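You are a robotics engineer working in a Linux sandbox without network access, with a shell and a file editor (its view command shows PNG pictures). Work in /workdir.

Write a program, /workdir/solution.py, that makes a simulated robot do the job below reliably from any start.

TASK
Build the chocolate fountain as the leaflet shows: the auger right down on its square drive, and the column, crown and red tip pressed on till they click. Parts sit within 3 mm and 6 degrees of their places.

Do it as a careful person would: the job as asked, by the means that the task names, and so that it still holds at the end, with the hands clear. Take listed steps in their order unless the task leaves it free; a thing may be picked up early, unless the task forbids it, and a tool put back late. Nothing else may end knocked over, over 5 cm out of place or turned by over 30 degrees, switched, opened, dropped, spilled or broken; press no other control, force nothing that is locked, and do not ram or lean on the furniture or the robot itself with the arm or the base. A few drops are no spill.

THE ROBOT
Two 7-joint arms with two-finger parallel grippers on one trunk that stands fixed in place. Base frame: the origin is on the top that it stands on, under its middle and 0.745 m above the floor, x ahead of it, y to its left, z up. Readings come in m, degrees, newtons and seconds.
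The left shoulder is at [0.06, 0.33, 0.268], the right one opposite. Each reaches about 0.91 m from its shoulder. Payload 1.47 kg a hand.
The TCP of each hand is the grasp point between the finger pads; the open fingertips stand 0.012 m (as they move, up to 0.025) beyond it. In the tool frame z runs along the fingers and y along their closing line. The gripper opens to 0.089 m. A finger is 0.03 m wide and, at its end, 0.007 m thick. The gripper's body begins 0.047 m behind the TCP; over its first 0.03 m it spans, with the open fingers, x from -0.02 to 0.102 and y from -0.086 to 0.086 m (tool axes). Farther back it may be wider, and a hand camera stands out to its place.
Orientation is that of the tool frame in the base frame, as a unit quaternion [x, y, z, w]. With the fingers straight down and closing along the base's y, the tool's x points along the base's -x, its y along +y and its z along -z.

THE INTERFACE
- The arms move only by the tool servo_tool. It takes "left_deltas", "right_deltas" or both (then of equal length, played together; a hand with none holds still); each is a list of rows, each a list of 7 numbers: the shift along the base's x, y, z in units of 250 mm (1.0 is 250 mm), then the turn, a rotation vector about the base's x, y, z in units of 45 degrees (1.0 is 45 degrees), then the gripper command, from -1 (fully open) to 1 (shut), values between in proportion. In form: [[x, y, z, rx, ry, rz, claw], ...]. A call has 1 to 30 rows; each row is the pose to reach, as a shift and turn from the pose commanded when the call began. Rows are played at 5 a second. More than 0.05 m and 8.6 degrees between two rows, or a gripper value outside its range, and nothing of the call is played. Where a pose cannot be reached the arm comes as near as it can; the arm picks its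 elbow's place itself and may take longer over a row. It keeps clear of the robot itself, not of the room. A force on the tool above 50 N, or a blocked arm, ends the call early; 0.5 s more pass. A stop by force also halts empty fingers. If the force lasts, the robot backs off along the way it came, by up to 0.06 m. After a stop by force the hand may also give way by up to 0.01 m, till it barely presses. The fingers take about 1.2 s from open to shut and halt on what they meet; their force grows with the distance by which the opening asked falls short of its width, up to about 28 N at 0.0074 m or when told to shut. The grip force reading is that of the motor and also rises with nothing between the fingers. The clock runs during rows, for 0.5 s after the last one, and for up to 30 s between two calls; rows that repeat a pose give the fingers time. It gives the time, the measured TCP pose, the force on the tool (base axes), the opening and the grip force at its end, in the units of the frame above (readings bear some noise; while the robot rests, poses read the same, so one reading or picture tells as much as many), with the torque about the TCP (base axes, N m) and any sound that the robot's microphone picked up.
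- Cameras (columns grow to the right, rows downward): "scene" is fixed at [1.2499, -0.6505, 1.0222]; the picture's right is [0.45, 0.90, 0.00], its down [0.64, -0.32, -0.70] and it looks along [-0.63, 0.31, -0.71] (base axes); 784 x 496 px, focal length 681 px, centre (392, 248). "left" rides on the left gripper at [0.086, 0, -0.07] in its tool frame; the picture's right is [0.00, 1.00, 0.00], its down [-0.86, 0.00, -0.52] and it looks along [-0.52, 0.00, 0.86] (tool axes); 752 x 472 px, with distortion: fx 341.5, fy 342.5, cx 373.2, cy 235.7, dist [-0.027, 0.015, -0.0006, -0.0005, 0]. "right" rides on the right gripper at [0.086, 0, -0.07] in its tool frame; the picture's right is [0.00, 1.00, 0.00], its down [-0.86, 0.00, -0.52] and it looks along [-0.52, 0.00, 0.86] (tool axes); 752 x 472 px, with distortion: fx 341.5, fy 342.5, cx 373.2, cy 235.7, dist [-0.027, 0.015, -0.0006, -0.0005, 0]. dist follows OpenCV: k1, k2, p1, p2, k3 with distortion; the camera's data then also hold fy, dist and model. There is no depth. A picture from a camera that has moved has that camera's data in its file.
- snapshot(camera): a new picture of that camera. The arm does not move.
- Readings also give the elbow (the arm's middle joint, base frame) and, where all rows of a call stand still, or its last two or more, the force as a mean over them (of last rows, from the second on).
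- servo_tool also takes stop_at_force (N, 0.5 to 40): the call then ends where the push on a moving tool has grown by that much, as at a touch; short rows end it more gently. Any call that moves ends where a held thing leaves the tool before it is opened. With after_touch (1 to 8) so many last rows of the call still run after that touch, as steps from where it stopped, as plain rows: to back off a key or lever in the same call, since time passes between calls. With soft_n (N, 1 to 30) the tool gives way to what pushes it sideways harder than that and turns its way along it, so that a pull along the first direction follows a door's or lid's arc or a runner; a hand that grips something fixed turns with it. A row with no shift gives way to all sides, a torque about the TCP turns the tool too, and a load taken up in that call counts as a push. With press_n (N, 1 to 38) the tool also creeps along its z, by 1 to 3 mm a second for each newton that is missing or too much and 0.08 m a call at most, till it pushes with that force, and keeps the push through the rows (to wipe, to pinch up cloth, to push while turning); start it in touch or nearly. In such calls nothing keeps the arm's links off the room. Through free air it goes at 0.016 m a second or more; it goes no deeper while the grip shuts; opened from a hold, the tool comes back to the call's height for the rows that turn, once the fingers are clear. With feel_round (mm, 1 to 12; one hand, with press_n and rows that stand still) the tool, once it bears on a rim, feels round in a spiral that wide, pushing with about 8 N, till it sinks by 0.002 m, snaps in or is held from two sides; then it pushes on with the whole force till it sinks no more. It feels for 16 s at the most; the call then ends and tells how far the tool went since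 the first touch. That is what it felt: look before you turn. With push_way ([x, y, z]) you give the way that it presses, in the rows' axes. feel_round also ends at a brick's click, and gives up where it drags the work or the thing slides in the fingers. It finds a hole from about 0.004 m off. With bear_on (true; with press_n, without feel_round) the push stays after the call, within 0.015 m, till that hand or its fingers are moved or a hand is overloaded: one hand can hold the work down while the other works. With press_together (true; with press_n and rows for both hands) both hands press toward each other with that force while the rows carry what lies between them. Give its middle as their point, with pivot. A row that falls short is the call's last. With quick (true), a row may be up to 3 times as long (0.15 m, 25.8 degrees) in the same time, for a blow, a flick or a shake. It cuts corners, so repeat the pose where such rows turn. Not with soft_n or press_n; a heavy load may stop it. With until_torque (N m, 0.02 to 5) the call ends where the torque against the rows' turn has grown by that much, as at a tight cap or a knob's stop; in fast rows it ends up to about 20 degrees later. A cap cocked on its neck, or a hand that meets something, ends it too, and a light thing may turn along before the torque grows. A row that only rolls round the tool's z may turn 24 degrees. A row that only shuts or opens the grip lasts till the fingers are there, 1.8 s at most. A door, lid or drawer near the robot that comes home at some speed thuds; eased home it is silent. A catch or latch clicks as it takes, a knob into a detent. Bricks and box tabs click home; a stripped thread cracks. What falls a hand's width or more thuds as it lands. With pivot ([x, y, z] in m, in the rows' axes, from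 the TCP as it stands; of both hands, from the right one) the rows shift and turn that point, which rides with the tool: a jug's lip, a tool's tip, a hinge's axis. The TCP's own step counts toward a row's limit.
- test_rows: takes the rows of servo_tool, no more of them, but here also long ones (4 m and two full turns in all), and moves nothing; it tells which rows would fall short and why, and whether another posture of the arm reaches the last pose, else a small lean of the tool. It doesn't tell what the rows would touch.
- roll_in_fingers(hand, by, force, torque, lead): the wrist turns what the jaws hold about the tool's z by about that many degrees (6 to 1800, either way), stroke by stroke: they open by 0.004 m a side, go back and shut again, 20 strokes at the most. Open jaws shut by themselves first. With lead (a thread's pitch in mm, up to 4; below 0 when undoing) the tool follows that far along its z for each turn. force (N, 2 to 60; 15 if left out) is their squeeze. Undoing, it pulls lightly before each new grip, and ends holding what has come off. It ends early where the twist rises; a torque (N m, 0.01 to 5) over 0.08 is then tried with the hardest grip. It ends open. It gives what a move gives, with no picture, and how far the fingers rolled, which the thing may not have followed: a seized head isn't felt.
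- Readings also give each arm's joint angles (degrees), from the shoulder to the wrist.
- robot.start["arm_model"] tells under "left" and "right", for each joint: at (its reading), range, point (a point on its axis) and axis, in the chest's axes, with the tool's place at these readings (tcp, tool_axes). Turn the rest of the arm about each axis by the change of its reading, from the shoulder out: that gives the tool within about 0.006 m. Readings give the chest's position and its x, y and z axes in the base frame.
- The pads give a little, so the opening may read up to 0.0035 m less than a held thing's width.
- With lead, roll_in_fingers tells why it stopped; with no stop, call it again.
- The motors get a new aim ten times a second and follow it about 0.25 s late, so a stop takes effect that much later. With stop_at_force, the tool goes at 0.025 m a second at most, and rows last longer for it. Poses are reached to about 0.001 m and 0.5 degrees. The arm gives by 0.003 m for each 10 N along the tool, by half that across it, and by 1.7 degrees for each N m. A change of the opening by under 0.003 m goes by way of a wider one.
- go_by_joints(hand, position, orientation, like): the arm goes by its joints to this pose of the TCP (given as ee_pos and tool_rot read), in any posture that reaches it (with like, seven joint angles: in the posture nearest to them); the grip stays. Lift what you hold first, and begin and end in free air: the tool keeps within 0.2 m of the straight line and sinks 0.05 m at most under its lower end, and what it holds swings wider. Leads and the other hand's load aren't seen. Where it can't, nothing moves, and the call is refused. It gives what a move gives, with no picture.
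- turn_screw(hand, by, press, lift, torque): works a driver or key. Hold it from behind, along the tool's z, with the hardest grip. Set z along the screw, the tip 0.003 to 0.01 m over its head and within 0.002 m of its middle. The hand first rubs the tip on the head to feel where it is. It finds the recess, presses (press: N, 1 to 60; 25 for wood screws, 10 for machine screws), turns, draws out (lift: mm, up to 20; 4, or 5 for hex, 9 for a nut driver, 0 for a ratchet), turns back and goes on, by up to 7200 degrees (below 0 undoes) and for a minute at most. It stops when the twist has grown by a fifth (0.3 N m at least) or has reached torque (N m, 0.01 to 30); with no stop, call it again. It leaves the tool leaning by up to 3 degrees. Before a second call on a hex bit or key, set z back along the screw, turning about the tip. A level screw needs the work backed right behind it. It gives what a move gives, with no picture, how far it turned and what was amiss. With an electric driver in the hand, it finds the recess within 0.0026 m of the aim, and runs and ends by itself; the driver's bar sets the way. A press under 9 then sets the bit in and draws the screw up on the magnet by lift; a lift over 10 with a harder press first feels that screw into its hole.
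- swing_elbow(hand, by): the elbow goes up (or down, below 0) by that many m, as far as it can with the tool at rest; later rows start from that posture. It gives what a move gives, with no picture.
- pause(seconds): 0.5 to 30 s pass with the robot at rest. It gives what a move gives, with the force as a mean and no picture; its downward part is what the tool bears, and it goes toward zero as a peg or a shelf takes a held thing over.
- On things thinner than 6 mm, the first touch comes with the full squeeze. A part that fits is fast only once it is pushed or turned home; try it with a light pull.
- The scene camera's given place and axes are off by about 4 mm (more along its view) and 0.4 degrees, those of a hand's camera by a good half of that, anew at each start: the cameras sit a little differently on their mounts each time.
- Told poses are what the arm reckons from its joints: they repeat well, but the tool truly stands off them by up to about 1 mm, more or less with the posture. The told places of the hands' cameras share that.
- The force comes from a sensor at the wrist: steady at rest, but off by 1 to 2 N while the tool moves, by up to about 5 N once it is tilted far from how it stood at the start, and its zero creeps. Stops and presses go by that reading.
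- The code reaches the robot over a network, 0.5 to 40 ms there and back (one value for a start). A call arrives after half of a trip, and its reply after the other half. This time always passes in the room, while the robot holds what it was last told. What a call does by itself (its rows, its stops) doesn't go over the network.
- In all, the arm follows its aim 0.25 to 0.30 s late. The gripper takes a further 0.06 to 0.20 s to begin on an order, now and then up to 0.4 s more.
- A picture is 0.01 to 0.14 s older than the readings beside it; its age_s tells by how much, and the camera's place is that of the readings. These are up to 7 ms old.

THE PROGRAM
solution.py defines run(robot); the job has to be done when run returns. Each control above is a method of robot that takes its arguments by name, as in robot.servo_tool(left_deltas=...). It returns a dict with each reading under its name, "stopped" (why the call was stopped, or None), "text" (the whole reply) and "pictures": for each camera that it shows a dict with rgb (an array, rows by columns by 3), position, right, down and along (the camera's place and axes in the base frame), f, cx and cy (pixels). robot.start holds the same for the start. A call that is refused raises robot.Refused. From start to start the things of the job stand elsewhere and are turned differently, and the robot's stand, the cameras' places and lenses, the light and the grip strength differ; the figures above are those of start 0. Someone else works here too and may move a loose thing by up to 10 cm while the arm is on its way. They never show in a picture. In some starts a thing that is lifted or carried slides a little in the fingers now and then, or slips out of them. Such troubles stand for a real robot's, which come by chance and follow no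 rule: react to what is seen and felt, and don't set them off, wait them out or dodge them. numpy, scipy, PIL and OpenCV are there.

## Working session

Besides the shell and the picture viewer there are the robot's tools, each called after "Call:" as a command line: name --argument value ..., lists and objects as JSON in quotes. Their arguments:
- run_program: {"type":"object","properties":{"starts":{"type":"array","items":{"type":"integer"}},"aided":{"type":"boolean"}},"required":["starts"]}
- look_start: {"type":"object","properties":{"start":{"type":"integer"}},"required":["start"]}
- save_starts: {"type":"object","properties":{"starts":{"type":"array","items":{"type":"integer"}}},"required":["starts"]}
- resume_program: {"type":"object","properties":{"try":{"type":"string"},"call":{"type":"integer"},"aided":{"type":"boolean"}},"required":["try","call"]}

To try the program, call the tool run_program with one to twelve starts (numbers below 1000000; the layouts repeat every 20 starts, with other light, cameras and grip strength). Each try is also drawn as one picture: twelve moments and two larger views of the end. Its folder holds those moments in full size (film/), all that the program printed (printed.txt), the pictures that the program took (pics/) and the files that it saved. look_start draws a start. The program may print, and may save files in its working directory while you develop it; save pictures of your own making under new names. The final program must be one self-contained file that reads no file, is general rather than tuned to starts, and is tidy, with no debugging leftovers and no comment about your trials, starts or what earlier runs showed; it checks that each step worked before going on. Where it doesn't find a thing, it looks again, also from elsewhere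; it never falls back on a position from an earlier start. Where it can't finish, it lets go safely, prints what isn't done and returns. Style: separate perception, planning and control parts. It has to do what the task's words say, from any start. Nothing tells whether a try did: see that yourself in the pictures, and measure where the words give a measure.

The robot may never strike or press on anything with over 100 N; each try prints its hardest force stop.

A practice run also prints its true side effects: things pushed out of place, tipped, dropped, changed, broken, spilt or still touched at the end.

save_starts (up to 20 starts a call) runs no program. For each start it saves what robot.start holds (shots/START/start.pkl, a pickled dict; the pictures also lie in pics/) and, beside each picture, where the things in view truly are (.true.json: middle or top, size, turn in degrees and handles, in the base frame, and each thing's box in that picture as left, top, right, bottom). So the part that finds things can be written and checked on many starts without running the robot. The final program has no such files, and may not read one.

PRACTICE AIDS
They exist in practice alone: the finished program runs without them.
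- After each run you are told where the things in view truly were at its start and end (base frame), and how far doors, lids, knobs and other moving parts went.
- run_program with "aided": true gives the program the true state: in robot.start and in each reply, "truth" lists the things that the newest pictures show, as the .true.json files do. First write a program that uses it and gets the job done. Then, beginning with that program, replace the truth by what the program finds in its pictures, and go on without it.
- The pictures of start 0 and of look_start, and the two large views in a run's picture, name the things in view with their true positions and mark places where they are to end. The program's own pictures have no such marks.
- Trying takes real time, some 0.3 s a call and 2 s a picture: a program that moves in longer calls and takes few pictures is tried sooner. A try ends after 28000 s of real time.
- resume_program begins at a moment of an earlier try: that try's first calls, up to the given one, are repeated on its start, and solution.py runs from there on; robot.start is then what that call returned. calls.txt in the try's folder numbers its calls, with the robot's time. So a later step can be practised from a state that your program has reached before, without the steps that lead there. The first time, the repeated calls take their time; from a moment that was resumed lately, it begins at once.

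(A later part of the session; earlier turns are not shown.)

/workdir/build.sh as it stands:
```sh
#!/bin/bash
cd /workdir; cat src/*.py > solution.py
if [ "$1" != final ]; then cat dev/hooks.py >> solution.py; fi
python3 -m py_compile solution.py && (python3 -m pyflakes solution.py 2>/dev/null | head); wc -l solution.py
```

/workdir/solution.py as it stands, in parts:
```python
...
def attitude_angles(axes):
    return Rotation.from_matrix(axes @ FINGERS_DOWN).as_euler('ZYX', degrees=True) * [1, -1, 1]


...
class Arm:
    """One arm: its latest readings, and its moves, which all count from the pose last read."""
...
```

View /workdir/runs/038_start601/film.png

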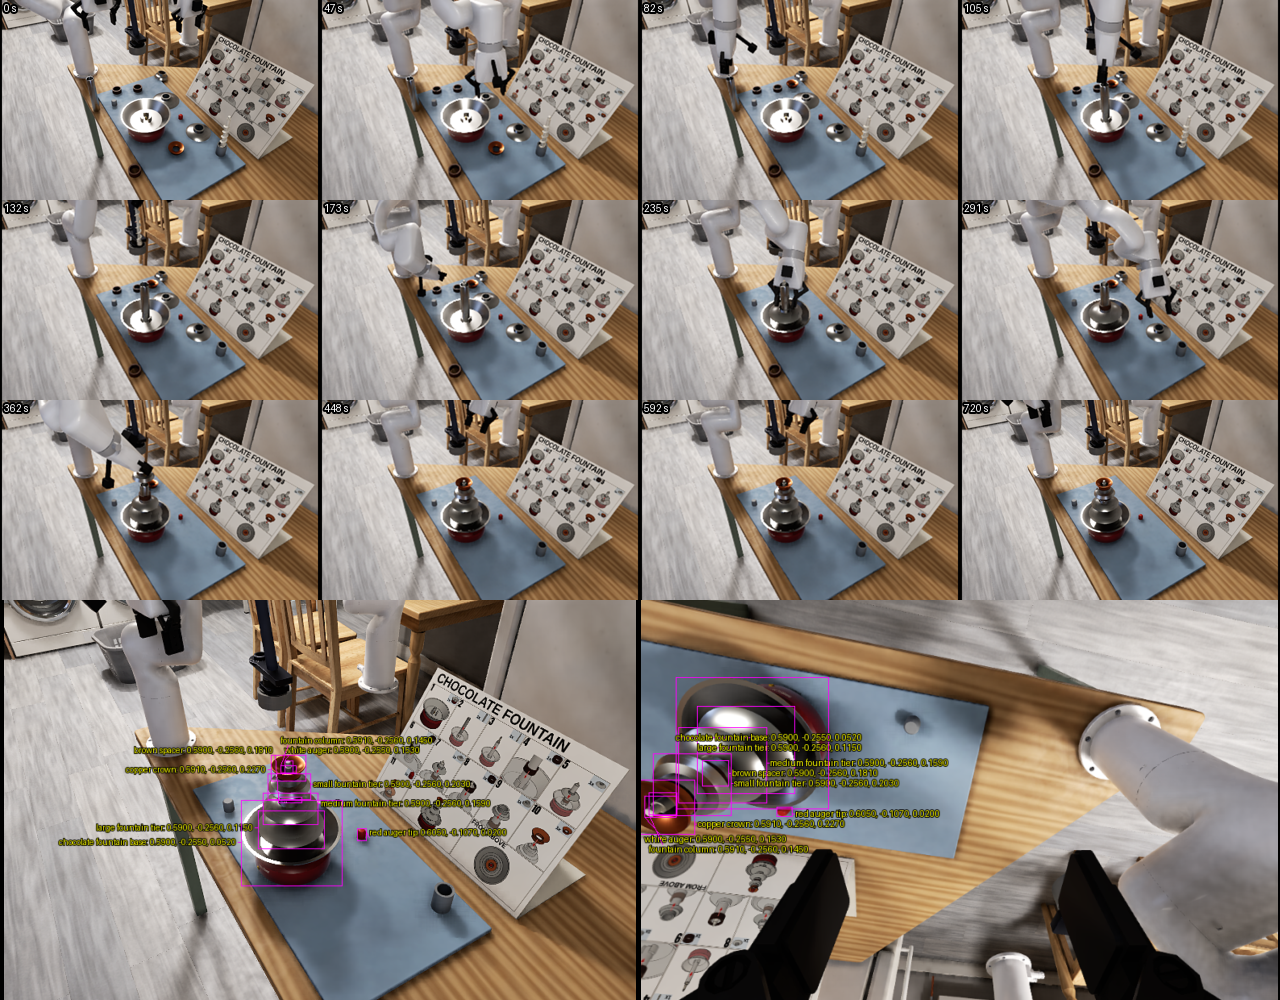

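```bash
cd /workdir && ./build.sh final && cat >> solution.py <<'EOF'

def run(robot):
    np.set_printoptions(precision=1, suppress=True)
    r = robot.start; arm = Arm(robot, 'right')
    print(r['time_s'], arm.pose.at * 1e3, attitude_angles(arm.pose.axes), arm.force, r['right_torque'], arm.opening, 'HEARD', r.get('heard'), r.get('stopped'))
EOF
```

```text
2119 solution.py
```

Call:
resume_program --try "038_start601" --call 217

```text
start 601: the program ran to its end; ended at 393 s after 0 calls; force stops 0; side effects: choc crown is still touched; picture: runs/039_start601/film.png
truly, at the start (base frame, m): white auger middle [0.82, -0.085, 0.099], turned 0.0 degrees; brown spacer middle [0.311, -0.26, 0.019], turned -165.0 degrees; large fountain tier middle [0.48, -0.1, 0.023], turned 0.0 degrees; brown spacer middle [0.347, -0.172, 0.019], turned 64.0 degrees; medium fountain tier middle [0.702, -0.091, 0.023], turned 74.0 degrees; brown spacer middle [0.731, -0.375, 0.009], turned 118.0 degrees; small fountain tier middle [0.308, -0.018, 0.019], turned 173.0 degrees; fountain column middle [0.37, -0.38, 0.081], turned -67.0 degrees; copper crown middle [0.732, -0.213, 0.019], turned -22.0 degrees; red auger tip middle [0.605, -0.107, 0.02], turned 41.0 degrees; chocolate fountain leaflet middle [0.692, 0.104, 0.133], turned 1.0 degrees; chocolate fountain base middle [0.59, -0.255, 0.052], turned 0.0 degrees; blue party board middle [0.59, -0.195, 0.028], turned 0.0 degrees
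truly, at the end (base frame, m): white auger middle [0.59, -0.255, 0.153], turned 92.0 degrees; brown spacer middle [0.59, -0.256, 0.093], turned 166.0 degrees; large fountain tier middle [0.59, -0.256, 0.115], turned 0.0 degrees; brown spacer middle [0.59, -0.256, 0.181], turned 96.0 degrees; medium fountain tier middle [0.59, -0.256, 0.159], turned 45.0 degrees; small fountain tier middle [0.59, -0.257, 0.203], turned 98.0 degrees; fountain column middle [0.59, -0.256, 0.145], turned -67.0 degrees; copper crown middle [0.59, -0.257, 0.235], turned 39.0 degrees; red auger tip middle [0.605, -0.107, 0.02], turned 41.0 degrees; chocolate fountain base middle [0.59, -0.255, 0.052], turned 0.0 degrees; blue party board middle [0.59, -0.195, 0.028], turned 0.0 degrees; chocolate fountain leaflet middle [0.692, 0.104, 0.133], turned 1.0 degrees
393.0 [ 591.3 -259.7  256.1] [135.3  15.1   0. ] [-0.5  0.2 -0.7] [-0.04, -0.05, -0.01] 0.0557 HEARD None None
```

Call:
resume_program --try "038_start601" --call 218

```text
start 601: the program ran to its end; ended at 395 s after 0 calls; force stops 0; side effects: choc crown is still touched; picture: runs/040_start601/film.png
truly, at the start (base frame, m): white auger middle [0.82, -0.085, 0.099], turned 0.0 degrees; brown spacer middle [0.311, -0.26, 0.019], turned -165.0 degrees; large fountain tier middle [0.48, -0.1, 0.023], turned 0.0 degrees; brown spacer middle [0.347, -0.172, 0.019], turned 64.0 degrees; medium fountain tier middle [0.702, -0.091, 0.023], turned 74.0 degrees; brown spacer middle [0.731, -0.375, 0.009], turned 118.0 degrees; small fountain tier middle [0.308, -0.018, 0.019], turned 173.0 degrees; fountain column middle [0.37, -0.38, 0.081], turned -67.0 degrees; copper crown middle [0.732, -0.213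, 0.019], turned -22.0 degrees; red auger tip middle [0.605, -0.107, 0.02], turned 41.0 degrees; chocolate fountain leaflet middle [0.692, 0.104, 0.133], turned 1.0 degrees; chocolate fountain base middle [0.59, -0.255, 0.052], turned 0.0 degrees; blue party board middle [0.59, -0.195, 0.028], turned 0.0 degrees
truly, at the end (base frame, m): white auger middle [0.59, -0.255, 0.153], turned 92.0 degrees; large fountain tier middle [0.59, -0.256, 0.115], turned 0.0 degrees; brown spacer middle [0.59, -0.256, 0.181], turned 96.0 degrees; medium fountain tier middle [0.59, -0.256, 0.159], turned 45.0 degrees; small fountain tier middle [0.59, -0.257, 0.203], turned 98.0 degrees; fountain column middle [0.59, -0.256, 0.145], turned -67.0 degrees; copper crown middle [0.59, -0.257, 0.227], turned 39.0 degrees; red auger tip middle [0.605, -0.107, 0.02], turned 41.0 degrees; chocolate fountain base middle [0.59, -0.255, 0.052], turned 0.0 degrees; blue party board middle [0.59, -0.195, 0.028], turned 0.0 degrees; chocolate fountain leaflet middle [0.692, 0.104, 0.133], turned 1.0 degrees
395.2 [ 591.3 -259.5  248.5] [135.3  15.3   0.1] [-0.7  0.1 -0.8] [0.04, -0.06, -0.02] 0.0557 HEARD snap stopped in row 7 (right hand): the force on the tool changed by as much as was asked; the commanded pose now lies on the row's line, as far along as the tool got
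```

Call:
resume_program --try "038_start601" --call 99

```text
start 601: the program ran to its end; ended at 195 s after 0 calls; force stops 0; side effects: choc spacer is still touched; picture: runs/041_start601/film.png
truly, at the start (base frame, m): white auger middle [0.82, -0.085, 0.099], turned 0.0 degrees; brown spacer middle [0.311, -0.26, 0.019], turned -165.0 degrees; large fountain tier middle [0.48, -0.1, 0.023], turned 0.0 degrees; brown spacer middle [0.347, -0.172, 0.019], turned 64.0 degrees; medium fountain tier middle [0.702, -0.091, 0.023], turned 74.0 degrees; brown spacer middle [0.731, -0.375, 0.009], turned 118.0 degrees; small fountain tier middle [0.308, -0.018, 0.019], turned 173.0 degrees; fountain column middle [0.37, -0.38, 0.081], turned -67.0 degrees; copper crown middle [0.732, -0.213, 0.019], turned -22.0 degrees; red auger tip middle [0.605, -0.107, 0.02], turned 41.0 degrees; chocolate fountain leaflet middle [0.692, 0.104, 0.133], turned 1.0 degrees; chocolate fountain base middle [0.59, -0.255, 0.052], turned 0.0 degrees; blue party board middle [0.59, -0.195, 0.028], turned 0.0 degrees
truly, at the end (base frame, m): white auger middle [0.59, -0.255, 0.153], turned 92.0 degrees; brown spacer middle [0.59, -0.256, 0.107], turned 166.0 degrees; large fountain tier middle [0.48, -0.1, 0.023], turned 0.0 degrees; brown spacer middle [0.347, -0.172, 0.019], turned 64.0 degrees; medium fountain tier middle [0.702, -0.091, 0.023], turned 74.0 degrees; brown spacer middle [0.731, -0.375, 0.009], turned 118.0 degrees; small fountain tier middle [0.308, -0.018, 0.019], turned 173.0 degrees; fountain column middle [0.59, -0.255, 0.145], turned -66.0 degrees; copper crown middle [0.355, -0.098, 0.019], turned 69.0 degrees; red auger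 tip middle [0.605, -0.107, 0.02], turned 41.0 degrees; chocolate fountain base middle [0.59, -0.255, 0.052], turned 0.0 degrees; blue party board middle [0.59, -0.195, 0.028], turned 0.0 degrees; chocolate fountain leaflet middle [0.692, 0.104, 0.133], turned 1.0 degrees
194.6 [ 590.4 -262.6  128.6] [104.8  41.6   0.1] [-0.5  1.4 -1.6] [0.17, -0.06, -0.11] 0.0421 HEARD None stopped in row 23 (right hand): the force on the tool changed by as much as was asked; the commanded pose now lies on the row's line, as far along as the tool got
```

Call:
resume_program --try "038_start601" --call 140

```text
start 601: the program ran to its end; ended at 267 s after 0 calls; force stops 0; side effects: choc spacer is still touched; picture: runs/042_start601/film.png
truly, at the start (base frame, m): white auger middle [0.82, -0.085, 0.099], turned 0.0 degrees; brown spacer middle [0.311, -0.26, 0.019], turned -165.0 degrees; large fountain tier middle [0.48, -0.1, 0.023], turned 0.0 degrees; brown spacer middle [0.347, -0.172, 0.019], turned 64.0 degrees; medium fountain tier middle [0.702, -0.091, 0.023], turned 74.0 degrees; brown spacer middle [0.731, -0.375, 0.009], turned 118.0 degrees; small fountain tier middle [0.308, -0.018, 0.019], turned 173.0 degrees; fountain column middle [0.37, -0.38, 0.081], turned -67.0 degrees; copper crown middle [0.732, -0.213, 0.019], turned -22.0 degrees; red auger tip middle [0.605, -0.107, 0.02], turned 41.0 degrees; chocolate fountain leaflet middle [0.692, 0.104, 0.133], turned 1.0 degrees; chocolate fountain base middle [0.59, -0.255, 0.052], turned 0.0 degrees; blue party board middle [0.59, -0.195, 0.028], turned 0.0 degrees
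truly, at the end (base frame, m): white auger middle [0.59, -0.255, 0.153], turned 92.0 degrees; large fountain tier middle [0.59, -0.256, 0.115], turned 0.0 degrees; brown spacer middle [0.347, -0.172, 0.019], turned 64.0 degrees; medium fountain tier middle [0.702, -0.091, 0.023], turned 74.0 degrees; brown spacer middle [0.589, -0.257, 0.232], turned 118.0 degrees; small fountain tier middle [0.308, -0.018, 0.019], turned 173.0 degrees; fountain column middle [0.59, -0.255, 0.145], turned -66.0 degrees; copper crown middle [0.355, -0.098, 0.019], turned 69.0 degrees; red auger tip middle [0.605, -0.107, 0.02], turned 41.0 degrees; chocolate fountain base middle [0.59, -0.255, 0.052], turned 0.0 degrees; blue party board middle [0.59, -0.195, 0.028], turned 0.0 degrees; chocolate fountain leaflet middle [0.692, 0.104, 0.133], turned 1.0 degrees
266.7 [ 583.9 -264.4  255.4] [60.1 42.1 -0.1] [-1.4 -0.6 -1.5] [0.25, -0.2, -0.07] 0.0421 HEARD None stopped in row 5 (right hand): the force on the tool changed by as much as was asked; the commanded pose now lies on the row's line, as far along as the tool got
```

```bash
cd /workdir && tail -6 solution.py
```

```text
    job.withdraw()

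def run(robot):
    np.set_printoptions(precision=1, suppress=True)
    r = robot.start; arm = Arm(robot, 'right')
    print(r['time_s'], arm.pose.at * 1e3, attitude_angles(arm.pose.axes), arm.force, r['right_torque'], arm.opening, 'HEARD', r.get('heard'), r.get('stopped'))
```

Call:
resume_program --try "038_start601" --call 141

```text
start 601: the program ran to its end; ended at 268 s after 0 calls; force stops 0; side effects: choc spacer is still touched; picture: runs/043_start601/film.png
truly, at the start (base frame, m): white auger middle [0.82, -0.085, 0.099], turned 0.0 degrees; brown spacer middle [0.311, -0.26, 0.019], turned -165.0 degrees; large fountain tier middle [0.48, -0.1, 0.023], turned 0.0 degrees; brown spacer middle [0.347, -0.172, 0.019], turned 64.0 degrees; medium fountain tier middle [0.702, -0.091, 0.023], turned 74.0 degrees; brown spacer middle [0.731, -0.375, 0.009], turned 118.0 degrees; small fountain tier middle [0.308, -0.018, 0.019], turned 173.0 degrees; fountain column middle [0.37, -0.38, 0.081], turned -67.0 degrees; copper crown middle [0.732, -0.213, 0.019], turned -22.0 degrees; red auger tip middle [0.605, -0.107, 0.02], turned 41.0 degrees; chocolate fountain leaflet middle [0.692, 0.104, 0.133], turned 1.0 degrees; chocolate fountain base middle [0.59, -0.255, 0.052], turned 0.0 degrees; blue party board middle [0.59, -0.195, 0.028], turned 0.0 degrees
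truly, at the end (base frame, m): white auger middle [0.59, -0.255, 0.153], turned 92.0 degrees; large fountain tier middle [0.59, -0.256, 0.115], turned 0.0 degrees; brown spacer middle [0.347, -0.172, 0.019], turned 64.0 degrees; medium fountain tier middle [0.702, -0.091, 0.023], turned 74.0 degrees; brown spacer middle [0.589, -0.256, 0.229], turned 118.0 degrees; small fountain tier middle [0.308, -0.018, 0.019], turned 173.0 degrees; fountain column middle [0.59, -0.255, 0.145], turned -66.0 degrees; copper crown middle [0.355, -0.098, 0.019], turned 69.0 degrees; red auger tip middle [0.605, -0.107, 0.02], turned 41.0 degrees; chocolate fountain base middle [0.59, -0.255, 0.052], turned 0.0 degrees; blue party board middle [0.59, -0.195, 0.028], turned 0.0 degrees; chocolate fountain leaflet middle [0.692, 0.104, 0.133], turned 1.0 degrees
268.0 [ 583.8 -263.8  252.1] [59.6 42.  -0. ] [-0.4  0.5 -0.1] [0.32, -0.21, -0.03] 0.0421 HEARD None None
```

Call:
resume_program --try "038_start601" --call 142

```text
start 601: the program ran to its end; ended at 270 s after 0 calls; force stops 0; side effects: choc spacer is still touched; picture: runs/044_start601/film.png
truly, at the start (base frame, m): white auger middle [0.82, -0.085, 0.099], turned 0.0 degrees; brown spacer middle [0.311, -0.26, 0.019], turned -165.0 degrees; large fountain tier middle [0.48, -0.1, 0.023], turned 0.0 degrees; brown spacer middle [0.347, -0.172, 0.019], turned 64.0 degrees; medium fountain tier middle [0.702, -0.091, 0.023], turned 74.0 degrees; brown spacer middle [0.731, -0.375, 0.009], turned 118.0 degrees; small fountain tier middle [0.308, -0.018, 0.019], turned 173.0 degrees; fountain column middle [0.37, -0.38, 0.081], turned -67.0 degrees; copper crown middle [0.732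, -0.213, 0.019], turned -22.0 degrees; red auger tip middle [0.605, -0.107, 0.02], turned 41.0 degrees; chocolate fountain leaflet middle [0.692, 0.104, 0.133], turned 1.0 degrees; chocolate fountain base middle [0.59, -0.255, 0.052], turned 0.0 degrees; blue party board middle [0.59, -0.195, 0.028], turned 0.0 degrees
truly, at the end (base frame, m): white auger middle [0.59, -0.256, 0.153], turned 92.0 degrees; large fountain tier middle [0.59, -0.256, 0.115], turned 0.0 degrees; brown spacer middle [0.347, -0.172, 0.019], turned 64.0 degrees; medium fountain tier middle [0.702, -0.091, 0.023], turned 74.0 degrees; brown spacer middle [0.59, -0.257, 0.216], turned 118.0 degrees; small fountain tier middle [0.308, -0.018, 0.019], turned 173.0 degrees; fountain column middle [0.59, -0.256, 0.145], turned -66.0 degrees; copper crown middle [0.355, -0.098, 0.019], turned 69.0 degrees; red auger tip middle [0.605, -0.107, 0.02], turned 41.0 degrees; chocolate fountain base middle [0.59, -0.255, 0.052], turned 0.0 degrees; blue party board middle [0.59, -0.195, 0.028], turned 0.0 degrees; chocolate fountain leaflet middle [0.692, 0.104, 0.133], turned 1.0 degrees
269.5 [ 583.9 -265.   239.5] [59.4 41.8  0. ] [-0.6 -1.3 -1.2] [0.25, -0.19, -0.05] 0.0421 HEARD pop stopped in row 4 (right hand): the force on the tool changed by as much as was asked; the commanded pose now lies on the row's line, as far along as the tool got
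```

```bash
cd /workdir; ls; cat src/d_control.py
```

```text
__pycache__
build.sh
data
dev
pics
runs
shots
solution.py
src
src_v1
src_v10
src_v2
src_v3
src_v4
src_v5
src_v6
src_v7
src_v8
src_v9
start0
tmp


# ======================================================================================================
# Control
# ======================================================================================================

class Setback(Exception):
    """Something went otherwise than planned, and the table has to be looked over again."""


class Unfinished(Exception):
    """The job can't be finished."""


STIFFNESS = np.array([5000.0, 5000.0, 2000.0])
STRAIGHT_ELBOW = 23


class Arm:
    """One arm: its latest readings, and its moves, which all count from the pose last read."""

    def __init__(self, robot, hand):
        self.robot, self.hand, self.claw = robot, hand, -1.0
        self.latched = 0        # how many parts were heard to click home and not to pop loose again
        self.note(robot.start)

    def listen(self, reply):
        sounds = str(reply.get('heard'))
        self.latched += sounds.count('snap') - sounds.count('pop')

    def note(self, reply):
        at, quaternion, self.force, self.joints, self.elbow, self.opening = (
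            np.array(reply[f'{self.hand}_{name}'])
            for name in ('ee_pos', 'tool_rot', 'force', 'joint angles', 'elbow', 'grip_width'))
        self.pose = Pose(at, Rotation.from_quat(quaternion).as_matrix())
        self.listen(reply)

    def play(self, poses, **options):
        """Goes through the poses, one to a row, and tells whether it came to the end of them."""
        while poses:
            poses = subdivide([self.pose, *poses], 0.047, 8.3)[1:]
            rows = [[*((pose.at - self.pose.at) / 0.25),
                     *(Rotation.from_matrix(pose.axes @ self.pose.axes.T).as_rotvec(degrees=True) / 45), self.claw]
                    for pose in poses[:30]]
            reply = self.robot.servo_tool(**{f'{self.hand}_deltas': np.array(rows).tolist()}, **options)
            self.note(reply)
            if reply['stopped']:
                if 'left the tool' in reply['stopped']:
                    self.note(self.robot.pause(seconds=1))
                return False
            poses = poses[30:]
        return True

    def move(self, pose, step=0.02):
        """Goes straight to the pose and comes to rest."""
        return self.play([*subdivide([self.pose, pose], step, 6)[1:], pose])

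    def feel(self, pose, force, slow_for=0.0):
        """Goes straight toward the pose till something pushes back with this force, creeping over the last part."""
        way = pose.at - self.pose.at
        creep_from = pose.shifted(-unit(way) * min(slow_for, length(way)))
        poses = subdivide([self.pose, creep_from], 6 * MM, 4)[1:] + subdivide([creep_from, pose], 1.5 * MM, 4)[1:]
        return self.play(poses, stop_at_force=force)

    def press(self, depth, free, latched):
        """Presses down bit by bit on what is home within this depth, till so many parts are latched. Tells if they are.

        The hand gives way sideways all the while, since a sideways push up here levers the column out of its catch.
        """
        deepest = self.pose.shifted(-(max(depth, 0) + 4 * MM) * UP)
        if self.force[2] - free[2] < 2:
            self.feel(deepest, 2, slow_for=1.0)
        for _ in range(40):
            push = self.force - free
            if self.latched >= latched or push[2] > 18 or self.pose.at[2] < deepest.at[2]:
                break
            self.move(self.pose.shifted(push * [1, 1, 0] * (length(push[:2]) > 1.5) / STIFFNESS - 1.2 * MM * UP))
        return self.latched >= latched

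    def back_off(self, poses):
        """Goes back a little along a way on which it was stopped."""
        reached = np.argmin([length(pose.at - self.pose.at) + 0.1 * length(pose.axes - self.pose.axes) for pose in poses])
        self.play(poses[:reached][::-1][:2])

    def set_opening(self, opening):
        self.claw = float(np.clip(1 - 2 * opening / OPEN, -1, 1))
        self.play([self.pose])

    def ease_off(self, free):
        """Gives way till the force is about the one read in free air."""
        for _ in range(2):
            push = self.force - free
            if length(push) > 3.5:
                self.move(self.pose.shifted(0.85 * push / STIFFNESS))

    def repose(self, pose):
        """Goes by its joints to this pose, in the posture that the plans count on."""
        with suppress(self.robot.Refused):
            self.note(self.robot.go_by_joints(hand=self.hand, position=pose.at.tolist(), like=posture([pose])[0][0].tolist(),
                                              orientation=Rotation.from_matrix(pose.axes).as_quat().tolist()))

    def mind_elbow(self):
        """Brings back an elbow that has gone past straight, or out of the upright plane that the plans count on."""
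        if self.joints[3] < STRAIGHT_ELBOW - 6:
            self.repose(self.pose)
        if posture([self.pose])[1][0, 2] - self.elbow[2] > 0.012:
            self.note(self.robot.swing_elbow(hand=self.hand, by=0.3))

    @property
    def flipped(self):
        return self.joints[5] < 0


def park_left_arm(robot):
    """Takes the left hand out of the way, keeping the turn of its wrist."""
    arm, shoulder = Arm(robot, 'left'), SHOULDER * [1, -1, 1]
    swing = heading_of(PARKED - shoulder) - heading_of(arm.pose.at - shoulder)
    arm.play([arm.pose.shifted(0.04 * UP), Pose(PARKED, turn(np.radians(swing) * UP) @ arm.pose.axes)])


class Job:
    """Builds the fountain step by step, looking and feeling before it goes on."""

    def __init__(self, robot):
        self.robot, self.arm, self.mount, self.world = robot, Arm(robot, 'right'), Mount(), World()
        self.held = None        # the part in the fingers, in the tool's frame
        self.way_out = None     # while the hand is down at something: the pose from which it came
        self.auger_heading = 0.0

    # ---- looking ----

    def look(self):
        reply = self.robot.snapshot(camera='right')
        self.arm.listen(reply)
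        return View(reply['pictures']['right'], self.arm.pose, float(self.arm.opening), self.mount)

    def survey(self):
        """Looks the table over from several sides, and from further ones while a part is missing or in doubt."""
        parts = still_missing([step.shape for step in STEPS[self.world.done:]], filter(None, [self.held]))
        views, found, in_place = [], None, False
        for poses in ROUNDS_OF_LOOKS:
            views += [self.look() for pose in poses if self.travel(pose, OPEN)]
            base = find_base(views, self.mount) if views else None
            if base and base.support > BASE.proof:
                world = self.world if self.world.base else World(*find_ground(views, base))
                self.world = replace(world, base=settled(base))
                found, in_place = take_stock(parts, views, replace(self.world, loose=()))
                if len(still_missing(parts, [thing for thing in found if is_sure(thing, self.world)])) == in_place:
                    break
        if found is None:
            raise Setback('the bowl is not to be seen')
        base, *found = calibrate([self.world.base, *found], views, self.mount)
        self.world = replace(self.world, base=base, loose=tuple(thing for thing in found if thing.shape in HOLDS),
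                             fixed=self.world.fixed + tuple(thing for thing in found if thing.shape not in HOLDS))
        if in_place:
            self.secure()

    def sight(self, thing, spread):
        """Looks at a loose thing from near by and notes where it truly is, unless other things hide it."""
        view, rest = self.look(), self.world.without(thing)
        if contour(thing, view, rest.things).weights.sum() < 10:
            return thing
        seen = find_near(thing, spread, view, rest.things)
        if seen.support < 0.9 * thing.shape.proof:
            self.world = replace(self.world, missed=(*self.world.missed, thing))
            raise Setback(f'the {thing.shape.name} is not where it was')
        seen = settled(seen)
        self.world = rest.with_loose(seen)
        return seen

    # ---- moving ----

    def check_grip(self):
        if self.held and self.arm.opening < HOLDS[self.held.shape].width - 5 * MM:
            shape, self.held = self.held.shape, None
            self.arm.set_opening(HOLDS[shape].width + LET_GO)
            raise Setback(f'the {shape.name} is not in the fingers')

    def follow(self, goal, opening, margin):
        """Goes to the goal by a clear way, if there is one, and tells whether it is there."""
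        if self.held:
            points = np.vstack([hand_points(HOLDS[self.held.shape].width, 0.02), skin_points(self.held)])
        else:
            points = hand_points(round(max(opening, float(self.arm.opening)), 2), 0.02)
        poses = route(self.world, self.arm.pose, goal, None if self.arm.flipped else self.arm.joints[6], points, margin)
        if poses is None:
            return False
        if not self.held:
            self.arm.claw = 1 - 2 * opening / OPEN
        for leg in legs(self.world, [*poses, goal]):
            arrived = self.arm.play(leg)
            self.check_grip()
            if not arrived:
                self.arm.back_off(poses)
                raise Setback('the arm was stopped on its way')
            self.arm.mind_elbow()
        return length(self.arm.pose.at - goal.at) < 5 * MM and length(self.arm.pose.axes - goal.axes) < 0.08

    def travel(self, goal, opening, margin=20 * MM):
        """The same, but a wrist that has flipped over is first put right, high above the table."""
        if self.arm.flipped:
            self.follow(Pose(HIGH_UP, attitude(attitude_angles(self.arm.pose.axes)[0], 0)), opening, margin)
            if self.arm.pose.at[2] > HIGH_UP[2] - 0.03:
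                self.arm.repose(Pose(HIGH_UP, attitude(180, 0)))
                self.check_grip()
        return self.follow(goal, opening, margin)

    def hover(self, ways):
        """Goes to where the best of these ways begins that the hand can get to, with little turning if it may."""
        ways = sorted(ways, key=lambda way: -way.merit - 0.02 * np.trace(way.hover.axes.T @ self.arm.pose.axes))
        for margin in (20 * MM, 6 * MM):
            for way in ways[:10]:
                if self.travel(way.hover, way.opening, margin):
                    self.way_out = way.hover
                    return way
        raise Setback('the hand finds no way there')

    def come_out(self):
        """Goes back up the way it came down; an empty hand also draws back a little."""
        if self.way_out:
            rise = max(self.way_out.at[2] - self.arm.pose.at[2], 0)
            aside = (self.way_out.at - self.arm.pose.at) * [1, 1, 0]
            self.arm.move(self.arm.pose.shifted(rise * UP + aside * (length(aside) > 0.015)))
            self.way_out = None
        self.check_grip()

    def let_go(self):
        thing, self.held = self.held.outward(self.arm.pose), None
        self.arm.set_opening(HOLDS[thing.shape].width + LET_GO)
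        return thing

    # ---- taking and setting down ----

    def take(self, thing, ways):
        """Grips a loose part and lifts it."""
        grip = self.hover(ways)
        planned = thing
        for spread in (5 * MM, 2.5 * MM):
            thing = self.sight(thing, spread)
            if length(thing.middle - planned.middle) > 8 * MM or angle_between(thing.axis, planned.axis) > 8:
                return self.come_out()
            pose = grip.pose.turned(turn_onto(planned.axis, thing.axis), planned.middle).shifted(thing.middle - planned.middle)
            if length(pose.at - self.arm.pose.at) > 0.02:
                self.arm.move(Pose(pose.at + grip.hover.at - grip.pose.at, pose.axes))
            if length(pose.at - self.arm.pose.at) > 1 * MM and not self.arm.feel(pose, 5):
                if length(pose.at - self.arm.pose.at) > 6 * MM:
                    raise Setback(f'the hand met something on its way to the {thing.shape.name}')
                break
        self.arm.set_opening(0)
        held, self.world = thing.inward(self.arm.pose), replace(self.world.without(thing), missed=())
        self.held = centred(held.upturned() if held.shape is SPACER and held.axis[2] > 0 else held)
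        self.auger_heading = attitude_angles(self.arm.pose.axes)[0]
        self.check_grip()
        if self.arm.opening > HOLDS[thing.shape].width + 5 * MM:
            self.let_go()
            raise Setback(f'the fingers closed on something wider than the {thing.shape.name}')
        self.come_out()

    def set_down(self):
        """Stands the held part on a free spot of the board, or the auger in its cup."""
        standing = as_let_go(self.held)
        way = self.hover(free_spots(self.world, standing, self.arm.pose.at))
        goal = standing.outward(way.pose)
        for tried, nudge in enumerate(nudges(AUGER, way.pose.axes) if goal.shape is AUGER else [0]):
            if tried:
                self.arm.feel(Pose(np.r_[self.arm.pose.at[:2], way.hover.at[2]], self.arm.pose.axes), 6)
            self.held = find_in_hand(self.held, self.look(), self.world.things)
            pose = bring(as_let_go(self.held), goal.shifted(nudge), way.pose.axes)
            self.arm.move(Pose(pose.at + way.hover.at - way.pose.at, pose.axes))
            free = self.arm.force
            self.arm.feel(pose.shifted(-5 * MM * UP), 3, slow_for=9 * MM)
            self.check_grip()
            early = self.arm.pose.at[2] - pose.at[2]
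            if early < 0.02:
                break
        self.arm.ease_off(free)
        lean = self.let_go().tilt
        self.world = self.world.with_loose(goal)
        self.come_out()
        if early > 5 * MM or (lean > goal.shape.topples_at / 2 and goal.shape is not AUGER):
            raise Setback(f'the {goal.shape.name} may not stand as it should')

    # ---- building ----

    def line_up(self, height, nudge):
        """Looks at the held part and the fountain together, and brings the part over its place at this height."""
        view, world = self.look(), self.world
        self.held = find_in_hand(self.held, view, world.things)
        others = [self.held.outward(view.tool), *world.loose, *world.fixed]
        shift, sureness = find_fountain(world.fountain, view, others)
        if sureness < 0.25:
            raise Setback('the fountain is not where it was')
        self.world = world = replace(world, base=world.base.shifted(shift * [1, 1, 0]))
        place = world.base.point(height)
        if self.held.shape is TIP:
            auger = world.seated(STEPS[1])
            stub = locate(Belief(auger, (0.5 * MM, 0.5 * MM, 0.3 * MM), 0.4), [view], [*world.fountain[2:], *others])
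            place[:2] = stub.point(AUGER.height)[:2]
        self.arm.move(bring(self.held, Thing(self.held.shape, place + nudge), self.arm.pose.axes))
        self.check_grip()

    def height_of_held(self):
        return self.held.outward(self.arm.pose).foot[2] - self.world.base.foot[2]

    def lower(self, height, force, free, slow_for=0.0):
        """Lowers the held part to this height, giving way sideways where it is guided. Tells if it got there."""
        for _ in range(4):
            before = self.height_of_held()
            self.arm.feel(self.arm.pose.shifted((height - before) * UP), force, slow_for)
            self.check_grip()
            sideways = (self.arm.force - free) * [1, 1, 0]
            if length(sideways) > 2:
                self.arm.move(self.arm.pose.shifted(sideways / STIFFNESS))
            if self.height_of_held() < height + 1.5 * MM:
                return True
            if self.height_of_held() > before - 1 * MM:
                break
        return False

    def go_home(self, step):
        """Takes the held part from just above the fountain toward its seat. Tells whether it is on."""
        free = self.arm.force
        inside = max(step.entry - 10 * MM, step.seat + 4 * MM)
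        on = self.lower(inside, 4, free, slow_for=step.entry + 3 * MM - inside)
        if step.shape is TIP or (on and step.clicks):
            clicked = self.arm.press(self.height_of_held() - step.seat, free, latches(self.world.done + 1))
            on = clicked or self.height_of_held() < step.entry - 2.5 * MM
        elif on and step.shape is AUGER:
            self.lower(release_height(self.world, self.held), 4, free)
        elif on:
            if not self.lower(step.seat + 4 * MM, 5, free):
                self.arm.set_opening(HOLDS[step.shape].width - 2 * MM)
                self.lower(step.seat + 4 * MM, 9, free)
            self.arm.feel(self.arm.pose.shifted(-9 * MM * UP), 3, slow_for=9 * MM)
        self.arm.ease_off(free)
        self.check_grip()
        return on

    def put_on(self, ways):
        """Puts the held part on the fountain, trying round about its place if it meets an edge.

        A part that has caught on is never pulled off, since that would drag the fountain or lift the auger.
        """
        step = STEPS[self.world.done]
        above = step.entry + (4 if step.shape is TIP else 14) * MM
        self.hover(ways)
        for nudge in nudges(step.shape, self.arm.pose.axes):
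            self.line_up(min(self.height_of_held(), step.entry + 14 * MM), nudge)
            if self.go_home(step) or not self.arm.feel(self.arm.pose.shifted((above - self.height_of_held()) * UP), 6):
                break
        else:
            if step.shape is not TIP:
                raise Setback(f'the {step.shape.name} does not go on')
            self.lower(step.seat, 3, self.arm.force)
        self.check_grip()
        short = self.height_of_held() - step.seat
        self.let_go()
        if step.shape is not AUGER:
            if short > 4 * MM and not step.clicks:
                self.arm.feel(self.arm.pose.shifted(-short * UP), 5)
            if not find_on_fountain(self.world.seated(step), [self.look()], self.world.things, 0.25):
                raise Setback(f'the {step.shape.name} does not show in its place')
        self.come_out()
        if step.shape is TIP and self.arm.latched < latches(self.world.done + 1):
            raise Setback('the red tip did not click')
        self.secure()

    def secure(self):
        """Counts the step whose part is now on the fountain as done, once that part is right home."""
        step = STEPS[self.world.done]
        self.world = replace(self.world, done=self.world.done + 1)
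        try:
            if step.clicks and self.arm.latched < latches(self.world.done):
                self.press_from_above(step)
            if step.shape in (AUGER, TIP):
                self.seat_auger(step)
        except Setback:
            self.world = replace(self.world, done=self.world.done - 1)
            raise

    def feel_top(self, step):
        """Sets the fingertips on the top of this step's part. Tells how much too high it is, and the force in free air."""
        opening = 0 if step.shape in (AUGER, TIP) else 2 * step.shape.radius - 12 * MM
        way = self.hover(touches(self.world, opening, step.seat + step.shape.height))
        self.arm.set_opening(opening)
        free = self.arm.force
        if self.arm.feel(way.pose.shifted(-6 * MM * UP), 3, slow_for=20 * MM):
            raise Setback(f'the {step.shape.name} is not on the fountain')
        return self.arm.pose.at[2] - way.pose.at[2], free

    def press_from_above(self, step):
        clicked = self.arm.press(*self.feel_top(step), latches(self.world.done))
        self.come_out()
        if not clicked:
            raise Setback(f'the {step.shape.name} does not click')

    def seat_auger(self, step):
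        """Feels whether the auger is down on its drive; if not, turns it by its stub or tip till it drops."""
        for twist in (70, -70, 70, None):
            (high, _), at_top, opening = self.feel_top(step), self.arm.pose, HOLDS[step.shape].width + 12 * MM
            self.come_out()
            if high < 3 * MM:
                return
            if twist is None:
                raise Unfinished('the auger does not drop onto its drive')
            self.arm.set_opening(opening)
            self.arm.feel(at_top.shifted(-(8 if step.shape is AUGER else 12) * MM * UP), 5)
            self.arm.set_opening(0)
            twist *= np.sign(self.arm.joints[6]) or 1
            self.arm.play([self.arm.pose.turned(turn(np.radians(angle) * UP), self.arm.pose.at)
                           for angle in np.linspace(0, twist, 20)], press_n=4)
            self.arm.set_opening(opening)
            self.arm.move(self.arm.pose.shifted(0.04 * UP))

    # ---- the whole ----

    def check_latches(self):
        """Counts the last step as not done after all if a part has popped loose since its click."""
        done = self.world.done
        if self.arm.latched < latches(done) and STEPS[done - 1].clicks:
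            self.world = replace(self.world, done=done - 1)
            raise Setback('a part has popped loose')

    def act(self):
        """Does the next thing that brings the job forward."""
        if self.held:
            ways = fittings(self.world, self.held)
            if self.held.shape is AUGER:
                square = fittings(self.world, self.held, self.auger_heading + np.arange(4) * 90)
                ways += [replace(way, merit=way.merit + 2) for way in square]
            return self.put_on(ways) if ways else self.set_down()
        thing, ways = barred_later(self.world) if self.world.done == 0 else (None, [])
        if not ways:
            thing, ways = next_pick(self.world)
        if not ways:
            raise Setback(f'no {STEPS[self.world.done].shape.name} is to be seen within reach')
        self.take(thing, ways)

    def start_afresh(self):
        """Frees the hand, if it can, and looks the table over."""
        self.come_out()
        if self.held:
            with suppress(Setback):
                self.set_down()
            self.come_out()
        self.survey()

    def build(self):
        setbacks, fresh = Counter(), False
        for _ in range(150):
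            try:
                self.check_latches()
                if self.world.done == len(STEPS):
                    return
                if fresh:
                    self.act()
                else:
                    self.start_afresh()
                fresh = True
            except Setback as setback:
                print(f'Looking again: {setback}.')
                setbacks[self.world.done] += 1
                if setbacks[self.world.done] > 6:
                    raise Unfinished(setback)
                fresh = False
        raise Unfinished('it takes too many moves')

    def withdraw(self):
        """Sets down whatever is still held and takes the hand clear."""
        for _ in range(3):
            try:
                self.come_out()
                if self.held:
                    self.set_down()
                self.travel(HOME, OPEN)
                return
            except (Setback, self.robot.Refused) as reason:
                print(f'While withdrawing: {reason}.')


def run(robot):
    park_left_arm(robot)
    job = Job(robot)
    try:
        job.build()
    except (Unfinished, robot.Refused) as reason:
        left = ', '.join(step.shape.name for step in STEPS[job.world.done:])
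        print(f'Not finished: {reason}. Still to be put on: {left or "nothing"}.')
    else:
        print('The fountain is built.')
    job.withdraw()
```

```bash
cd /workdir; ls runs | tail -15; ls runs/038_start601; sed -n 125,215p runs/038_start601/calls.txt | cut -c1-260; cat runs/038_start601/printed.txt; cat tmp/mk.py; cat dev/ed.py; cat build.sh
```

```text
038_start605
038_start607
038_start608
038_start609
038_start610
038_start611
038_start612
038_start613
038_start617
039_start601
040_start601
041_start601
042_start601
043_start601
044_start601
calls.txt
film
film.png
pics
printed.txt
solution.py
125 244.1 s servo_tool
126 245.3 s servo_tool
127 246.4 s servo_tool
128 247.6 s servo_tool
129 249.9 s servo_tool
130 250.0 s snapshot
131 251.0 s servo_tool
132 254.2 s servo_tool
133 254.2 s snapshot
134 256.2 s servo_tool
135 257.6 s servo_tool
136 260.9 s servo_tool
137 260.9 s snapshot
138 262.2 s servo_tool
139 265.0 s servo_tool
140 266.7 s servo_tool
141 268.0 s servo_tool
142 269.5 s servo_tool
143 273.1 s servo_tool
144 275.3 s servo_tool
145 276.5 s servo_tool
146 276.5 s snapshot
147 278.8 s servo_tool
148 284.1 s servo_tool
149 285.2 s servo_tool
150 286.4 s servo_tool
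151 290.5 s servo_tool
152 290.5 s snapshot
153 291.6 s servo_tool
154 294.8 s servo_tool
155 294.8 s snapshot
156 296.8 s servo_tool
157 298.2 s servo_tool
158 301.2 s servo_tool
159 301.2 s snapshot
160 302.6 s servo_tool
161 305.4 s servo_tool
162 308.8 s servo_tool
163 310.9 s servo_tool
164 312.1 s servo_tool
165 312.1 s snapshot
166 314.2 s servo_tool
167 318.2 s servo_tool
168 318.2 s snapshot
169 319.3 s servo_tool
170 322.5 s servo_tool
171 322.5 s snapshot
172 323.5 s servo_tool
173 325.6 s servo_tool
174 327.0 s servo_tool
175 330.5 s servo_tool
176 330.5 s snapshot
177 331.8 s servo_tool
178 334.6 s servo_tool
179 336.9 s servo_tool
180 339.0 s servo_tool
181 340.2 s servo_tool
182 340.2 s snapshot
183 342.0 s servo_tool
184 343.4 s servo_tool
185 344.6 s servo_tool
186 345.8 s servo_tool
187 347.9 s servo_tool
188 347.9 s snapshot
189 349.0 s servo_tool
190 352.1 s servo_tool
191 352.1 s snapshot
192 353.2 s servo_tool
193 355.1 s servo_tool
194 356.7 s servo_tool
195 360.5 s servo_tool
196 361.7 s servo_tool
197 361.7 s snapshot
198 363.9 s servo_tool
199 366.7 s servo_tool
200 368.3 s servo_tool
201 370.3 s servo_tool
202 371.4 s servo_tool
203 371.4 s snapshot
204 373.1 s servo_tool
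205 377.3 s servo_tool
206 377.3 s snapshot
207 378.4 s servo_tool
208 381.6 s servo_tool
209 381.6 s snapshot
210 383.6 s servo_tool
211 385.0 s servo_tool
212 387.5 s servo_tool
213 388.7 s servo_tool
214 389.5 s servo_tool
215 389.5 s snapshot
Looking again: the crown does not click.
Looking again: the crown does not click.
Looking again: the crown does not click.
Looking again: the crown does not click.
Looking again: the crown does not click.
Looking again: the crown does not click.
Looking again: the crown does not click.
Not finished: the crown does not click. Still to be put on: crown, red tip.
import sys; sys.path.insert(0,'dev')
from u import *
run,n=sys.argv[1],int(sys.argv[2])
w,d=world_of(run,n)
L=lambda a: 'np.array(%s)'%np.round(a,5).tolist()
N={v:k for k,v in vars(fount).items() if isinstance(v,Shape)}
T=lambda t:'Thing(%s,%s,%s)'%(N[t.shape],L(t.foot),L(t.axis))
print(f'''
def _job(robot):
    job = Job(robot); job.arm.latched = latches({w.done}); job.mount.error = {L(d['mount'])}
    job.world = World(Board({L(w.board.centre[:2])},0,(0.62,0.31)), Leaflet({L(w.leaflet.front[:2])},{heading_of(w.leaflet.axes[0])}), {T(w.base)}, {w.done}, ({','.join(map(T,w.loose))},), ({','.join(map(T,w.fixed))},))
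    return job
''')
A,B,B2,C,D=('/workdir/src/'+n for n in ('a_head.py','b_perception.py','b_perception2.py','c_planning.py','d_control.py'))
def sub(f,a,b,cnt=1):
    s=open(f).read(); assert s.count(a)>=1,(f,a); open(f,'w').write(s.replace(a,b) if cnt==0 else s.replace(a,b,cnt))
def between(f,a,b,new):
    s=open(f).read(); i=s.index(a); j=s.index(b,i+1) if b else len(s); open(f,'w').write(s[:i]+new+s[j:])
#!/bin/bash
cd /workdir; cat src/*.py > solution.py
if [ "$1" != final ]; then cat dev/hooks.py >> solution.py; fi
python3 -m py_compile solution.py && (python3 -m pyflakes solution.py 2>/dev/null | head); wc -l solution.py
```

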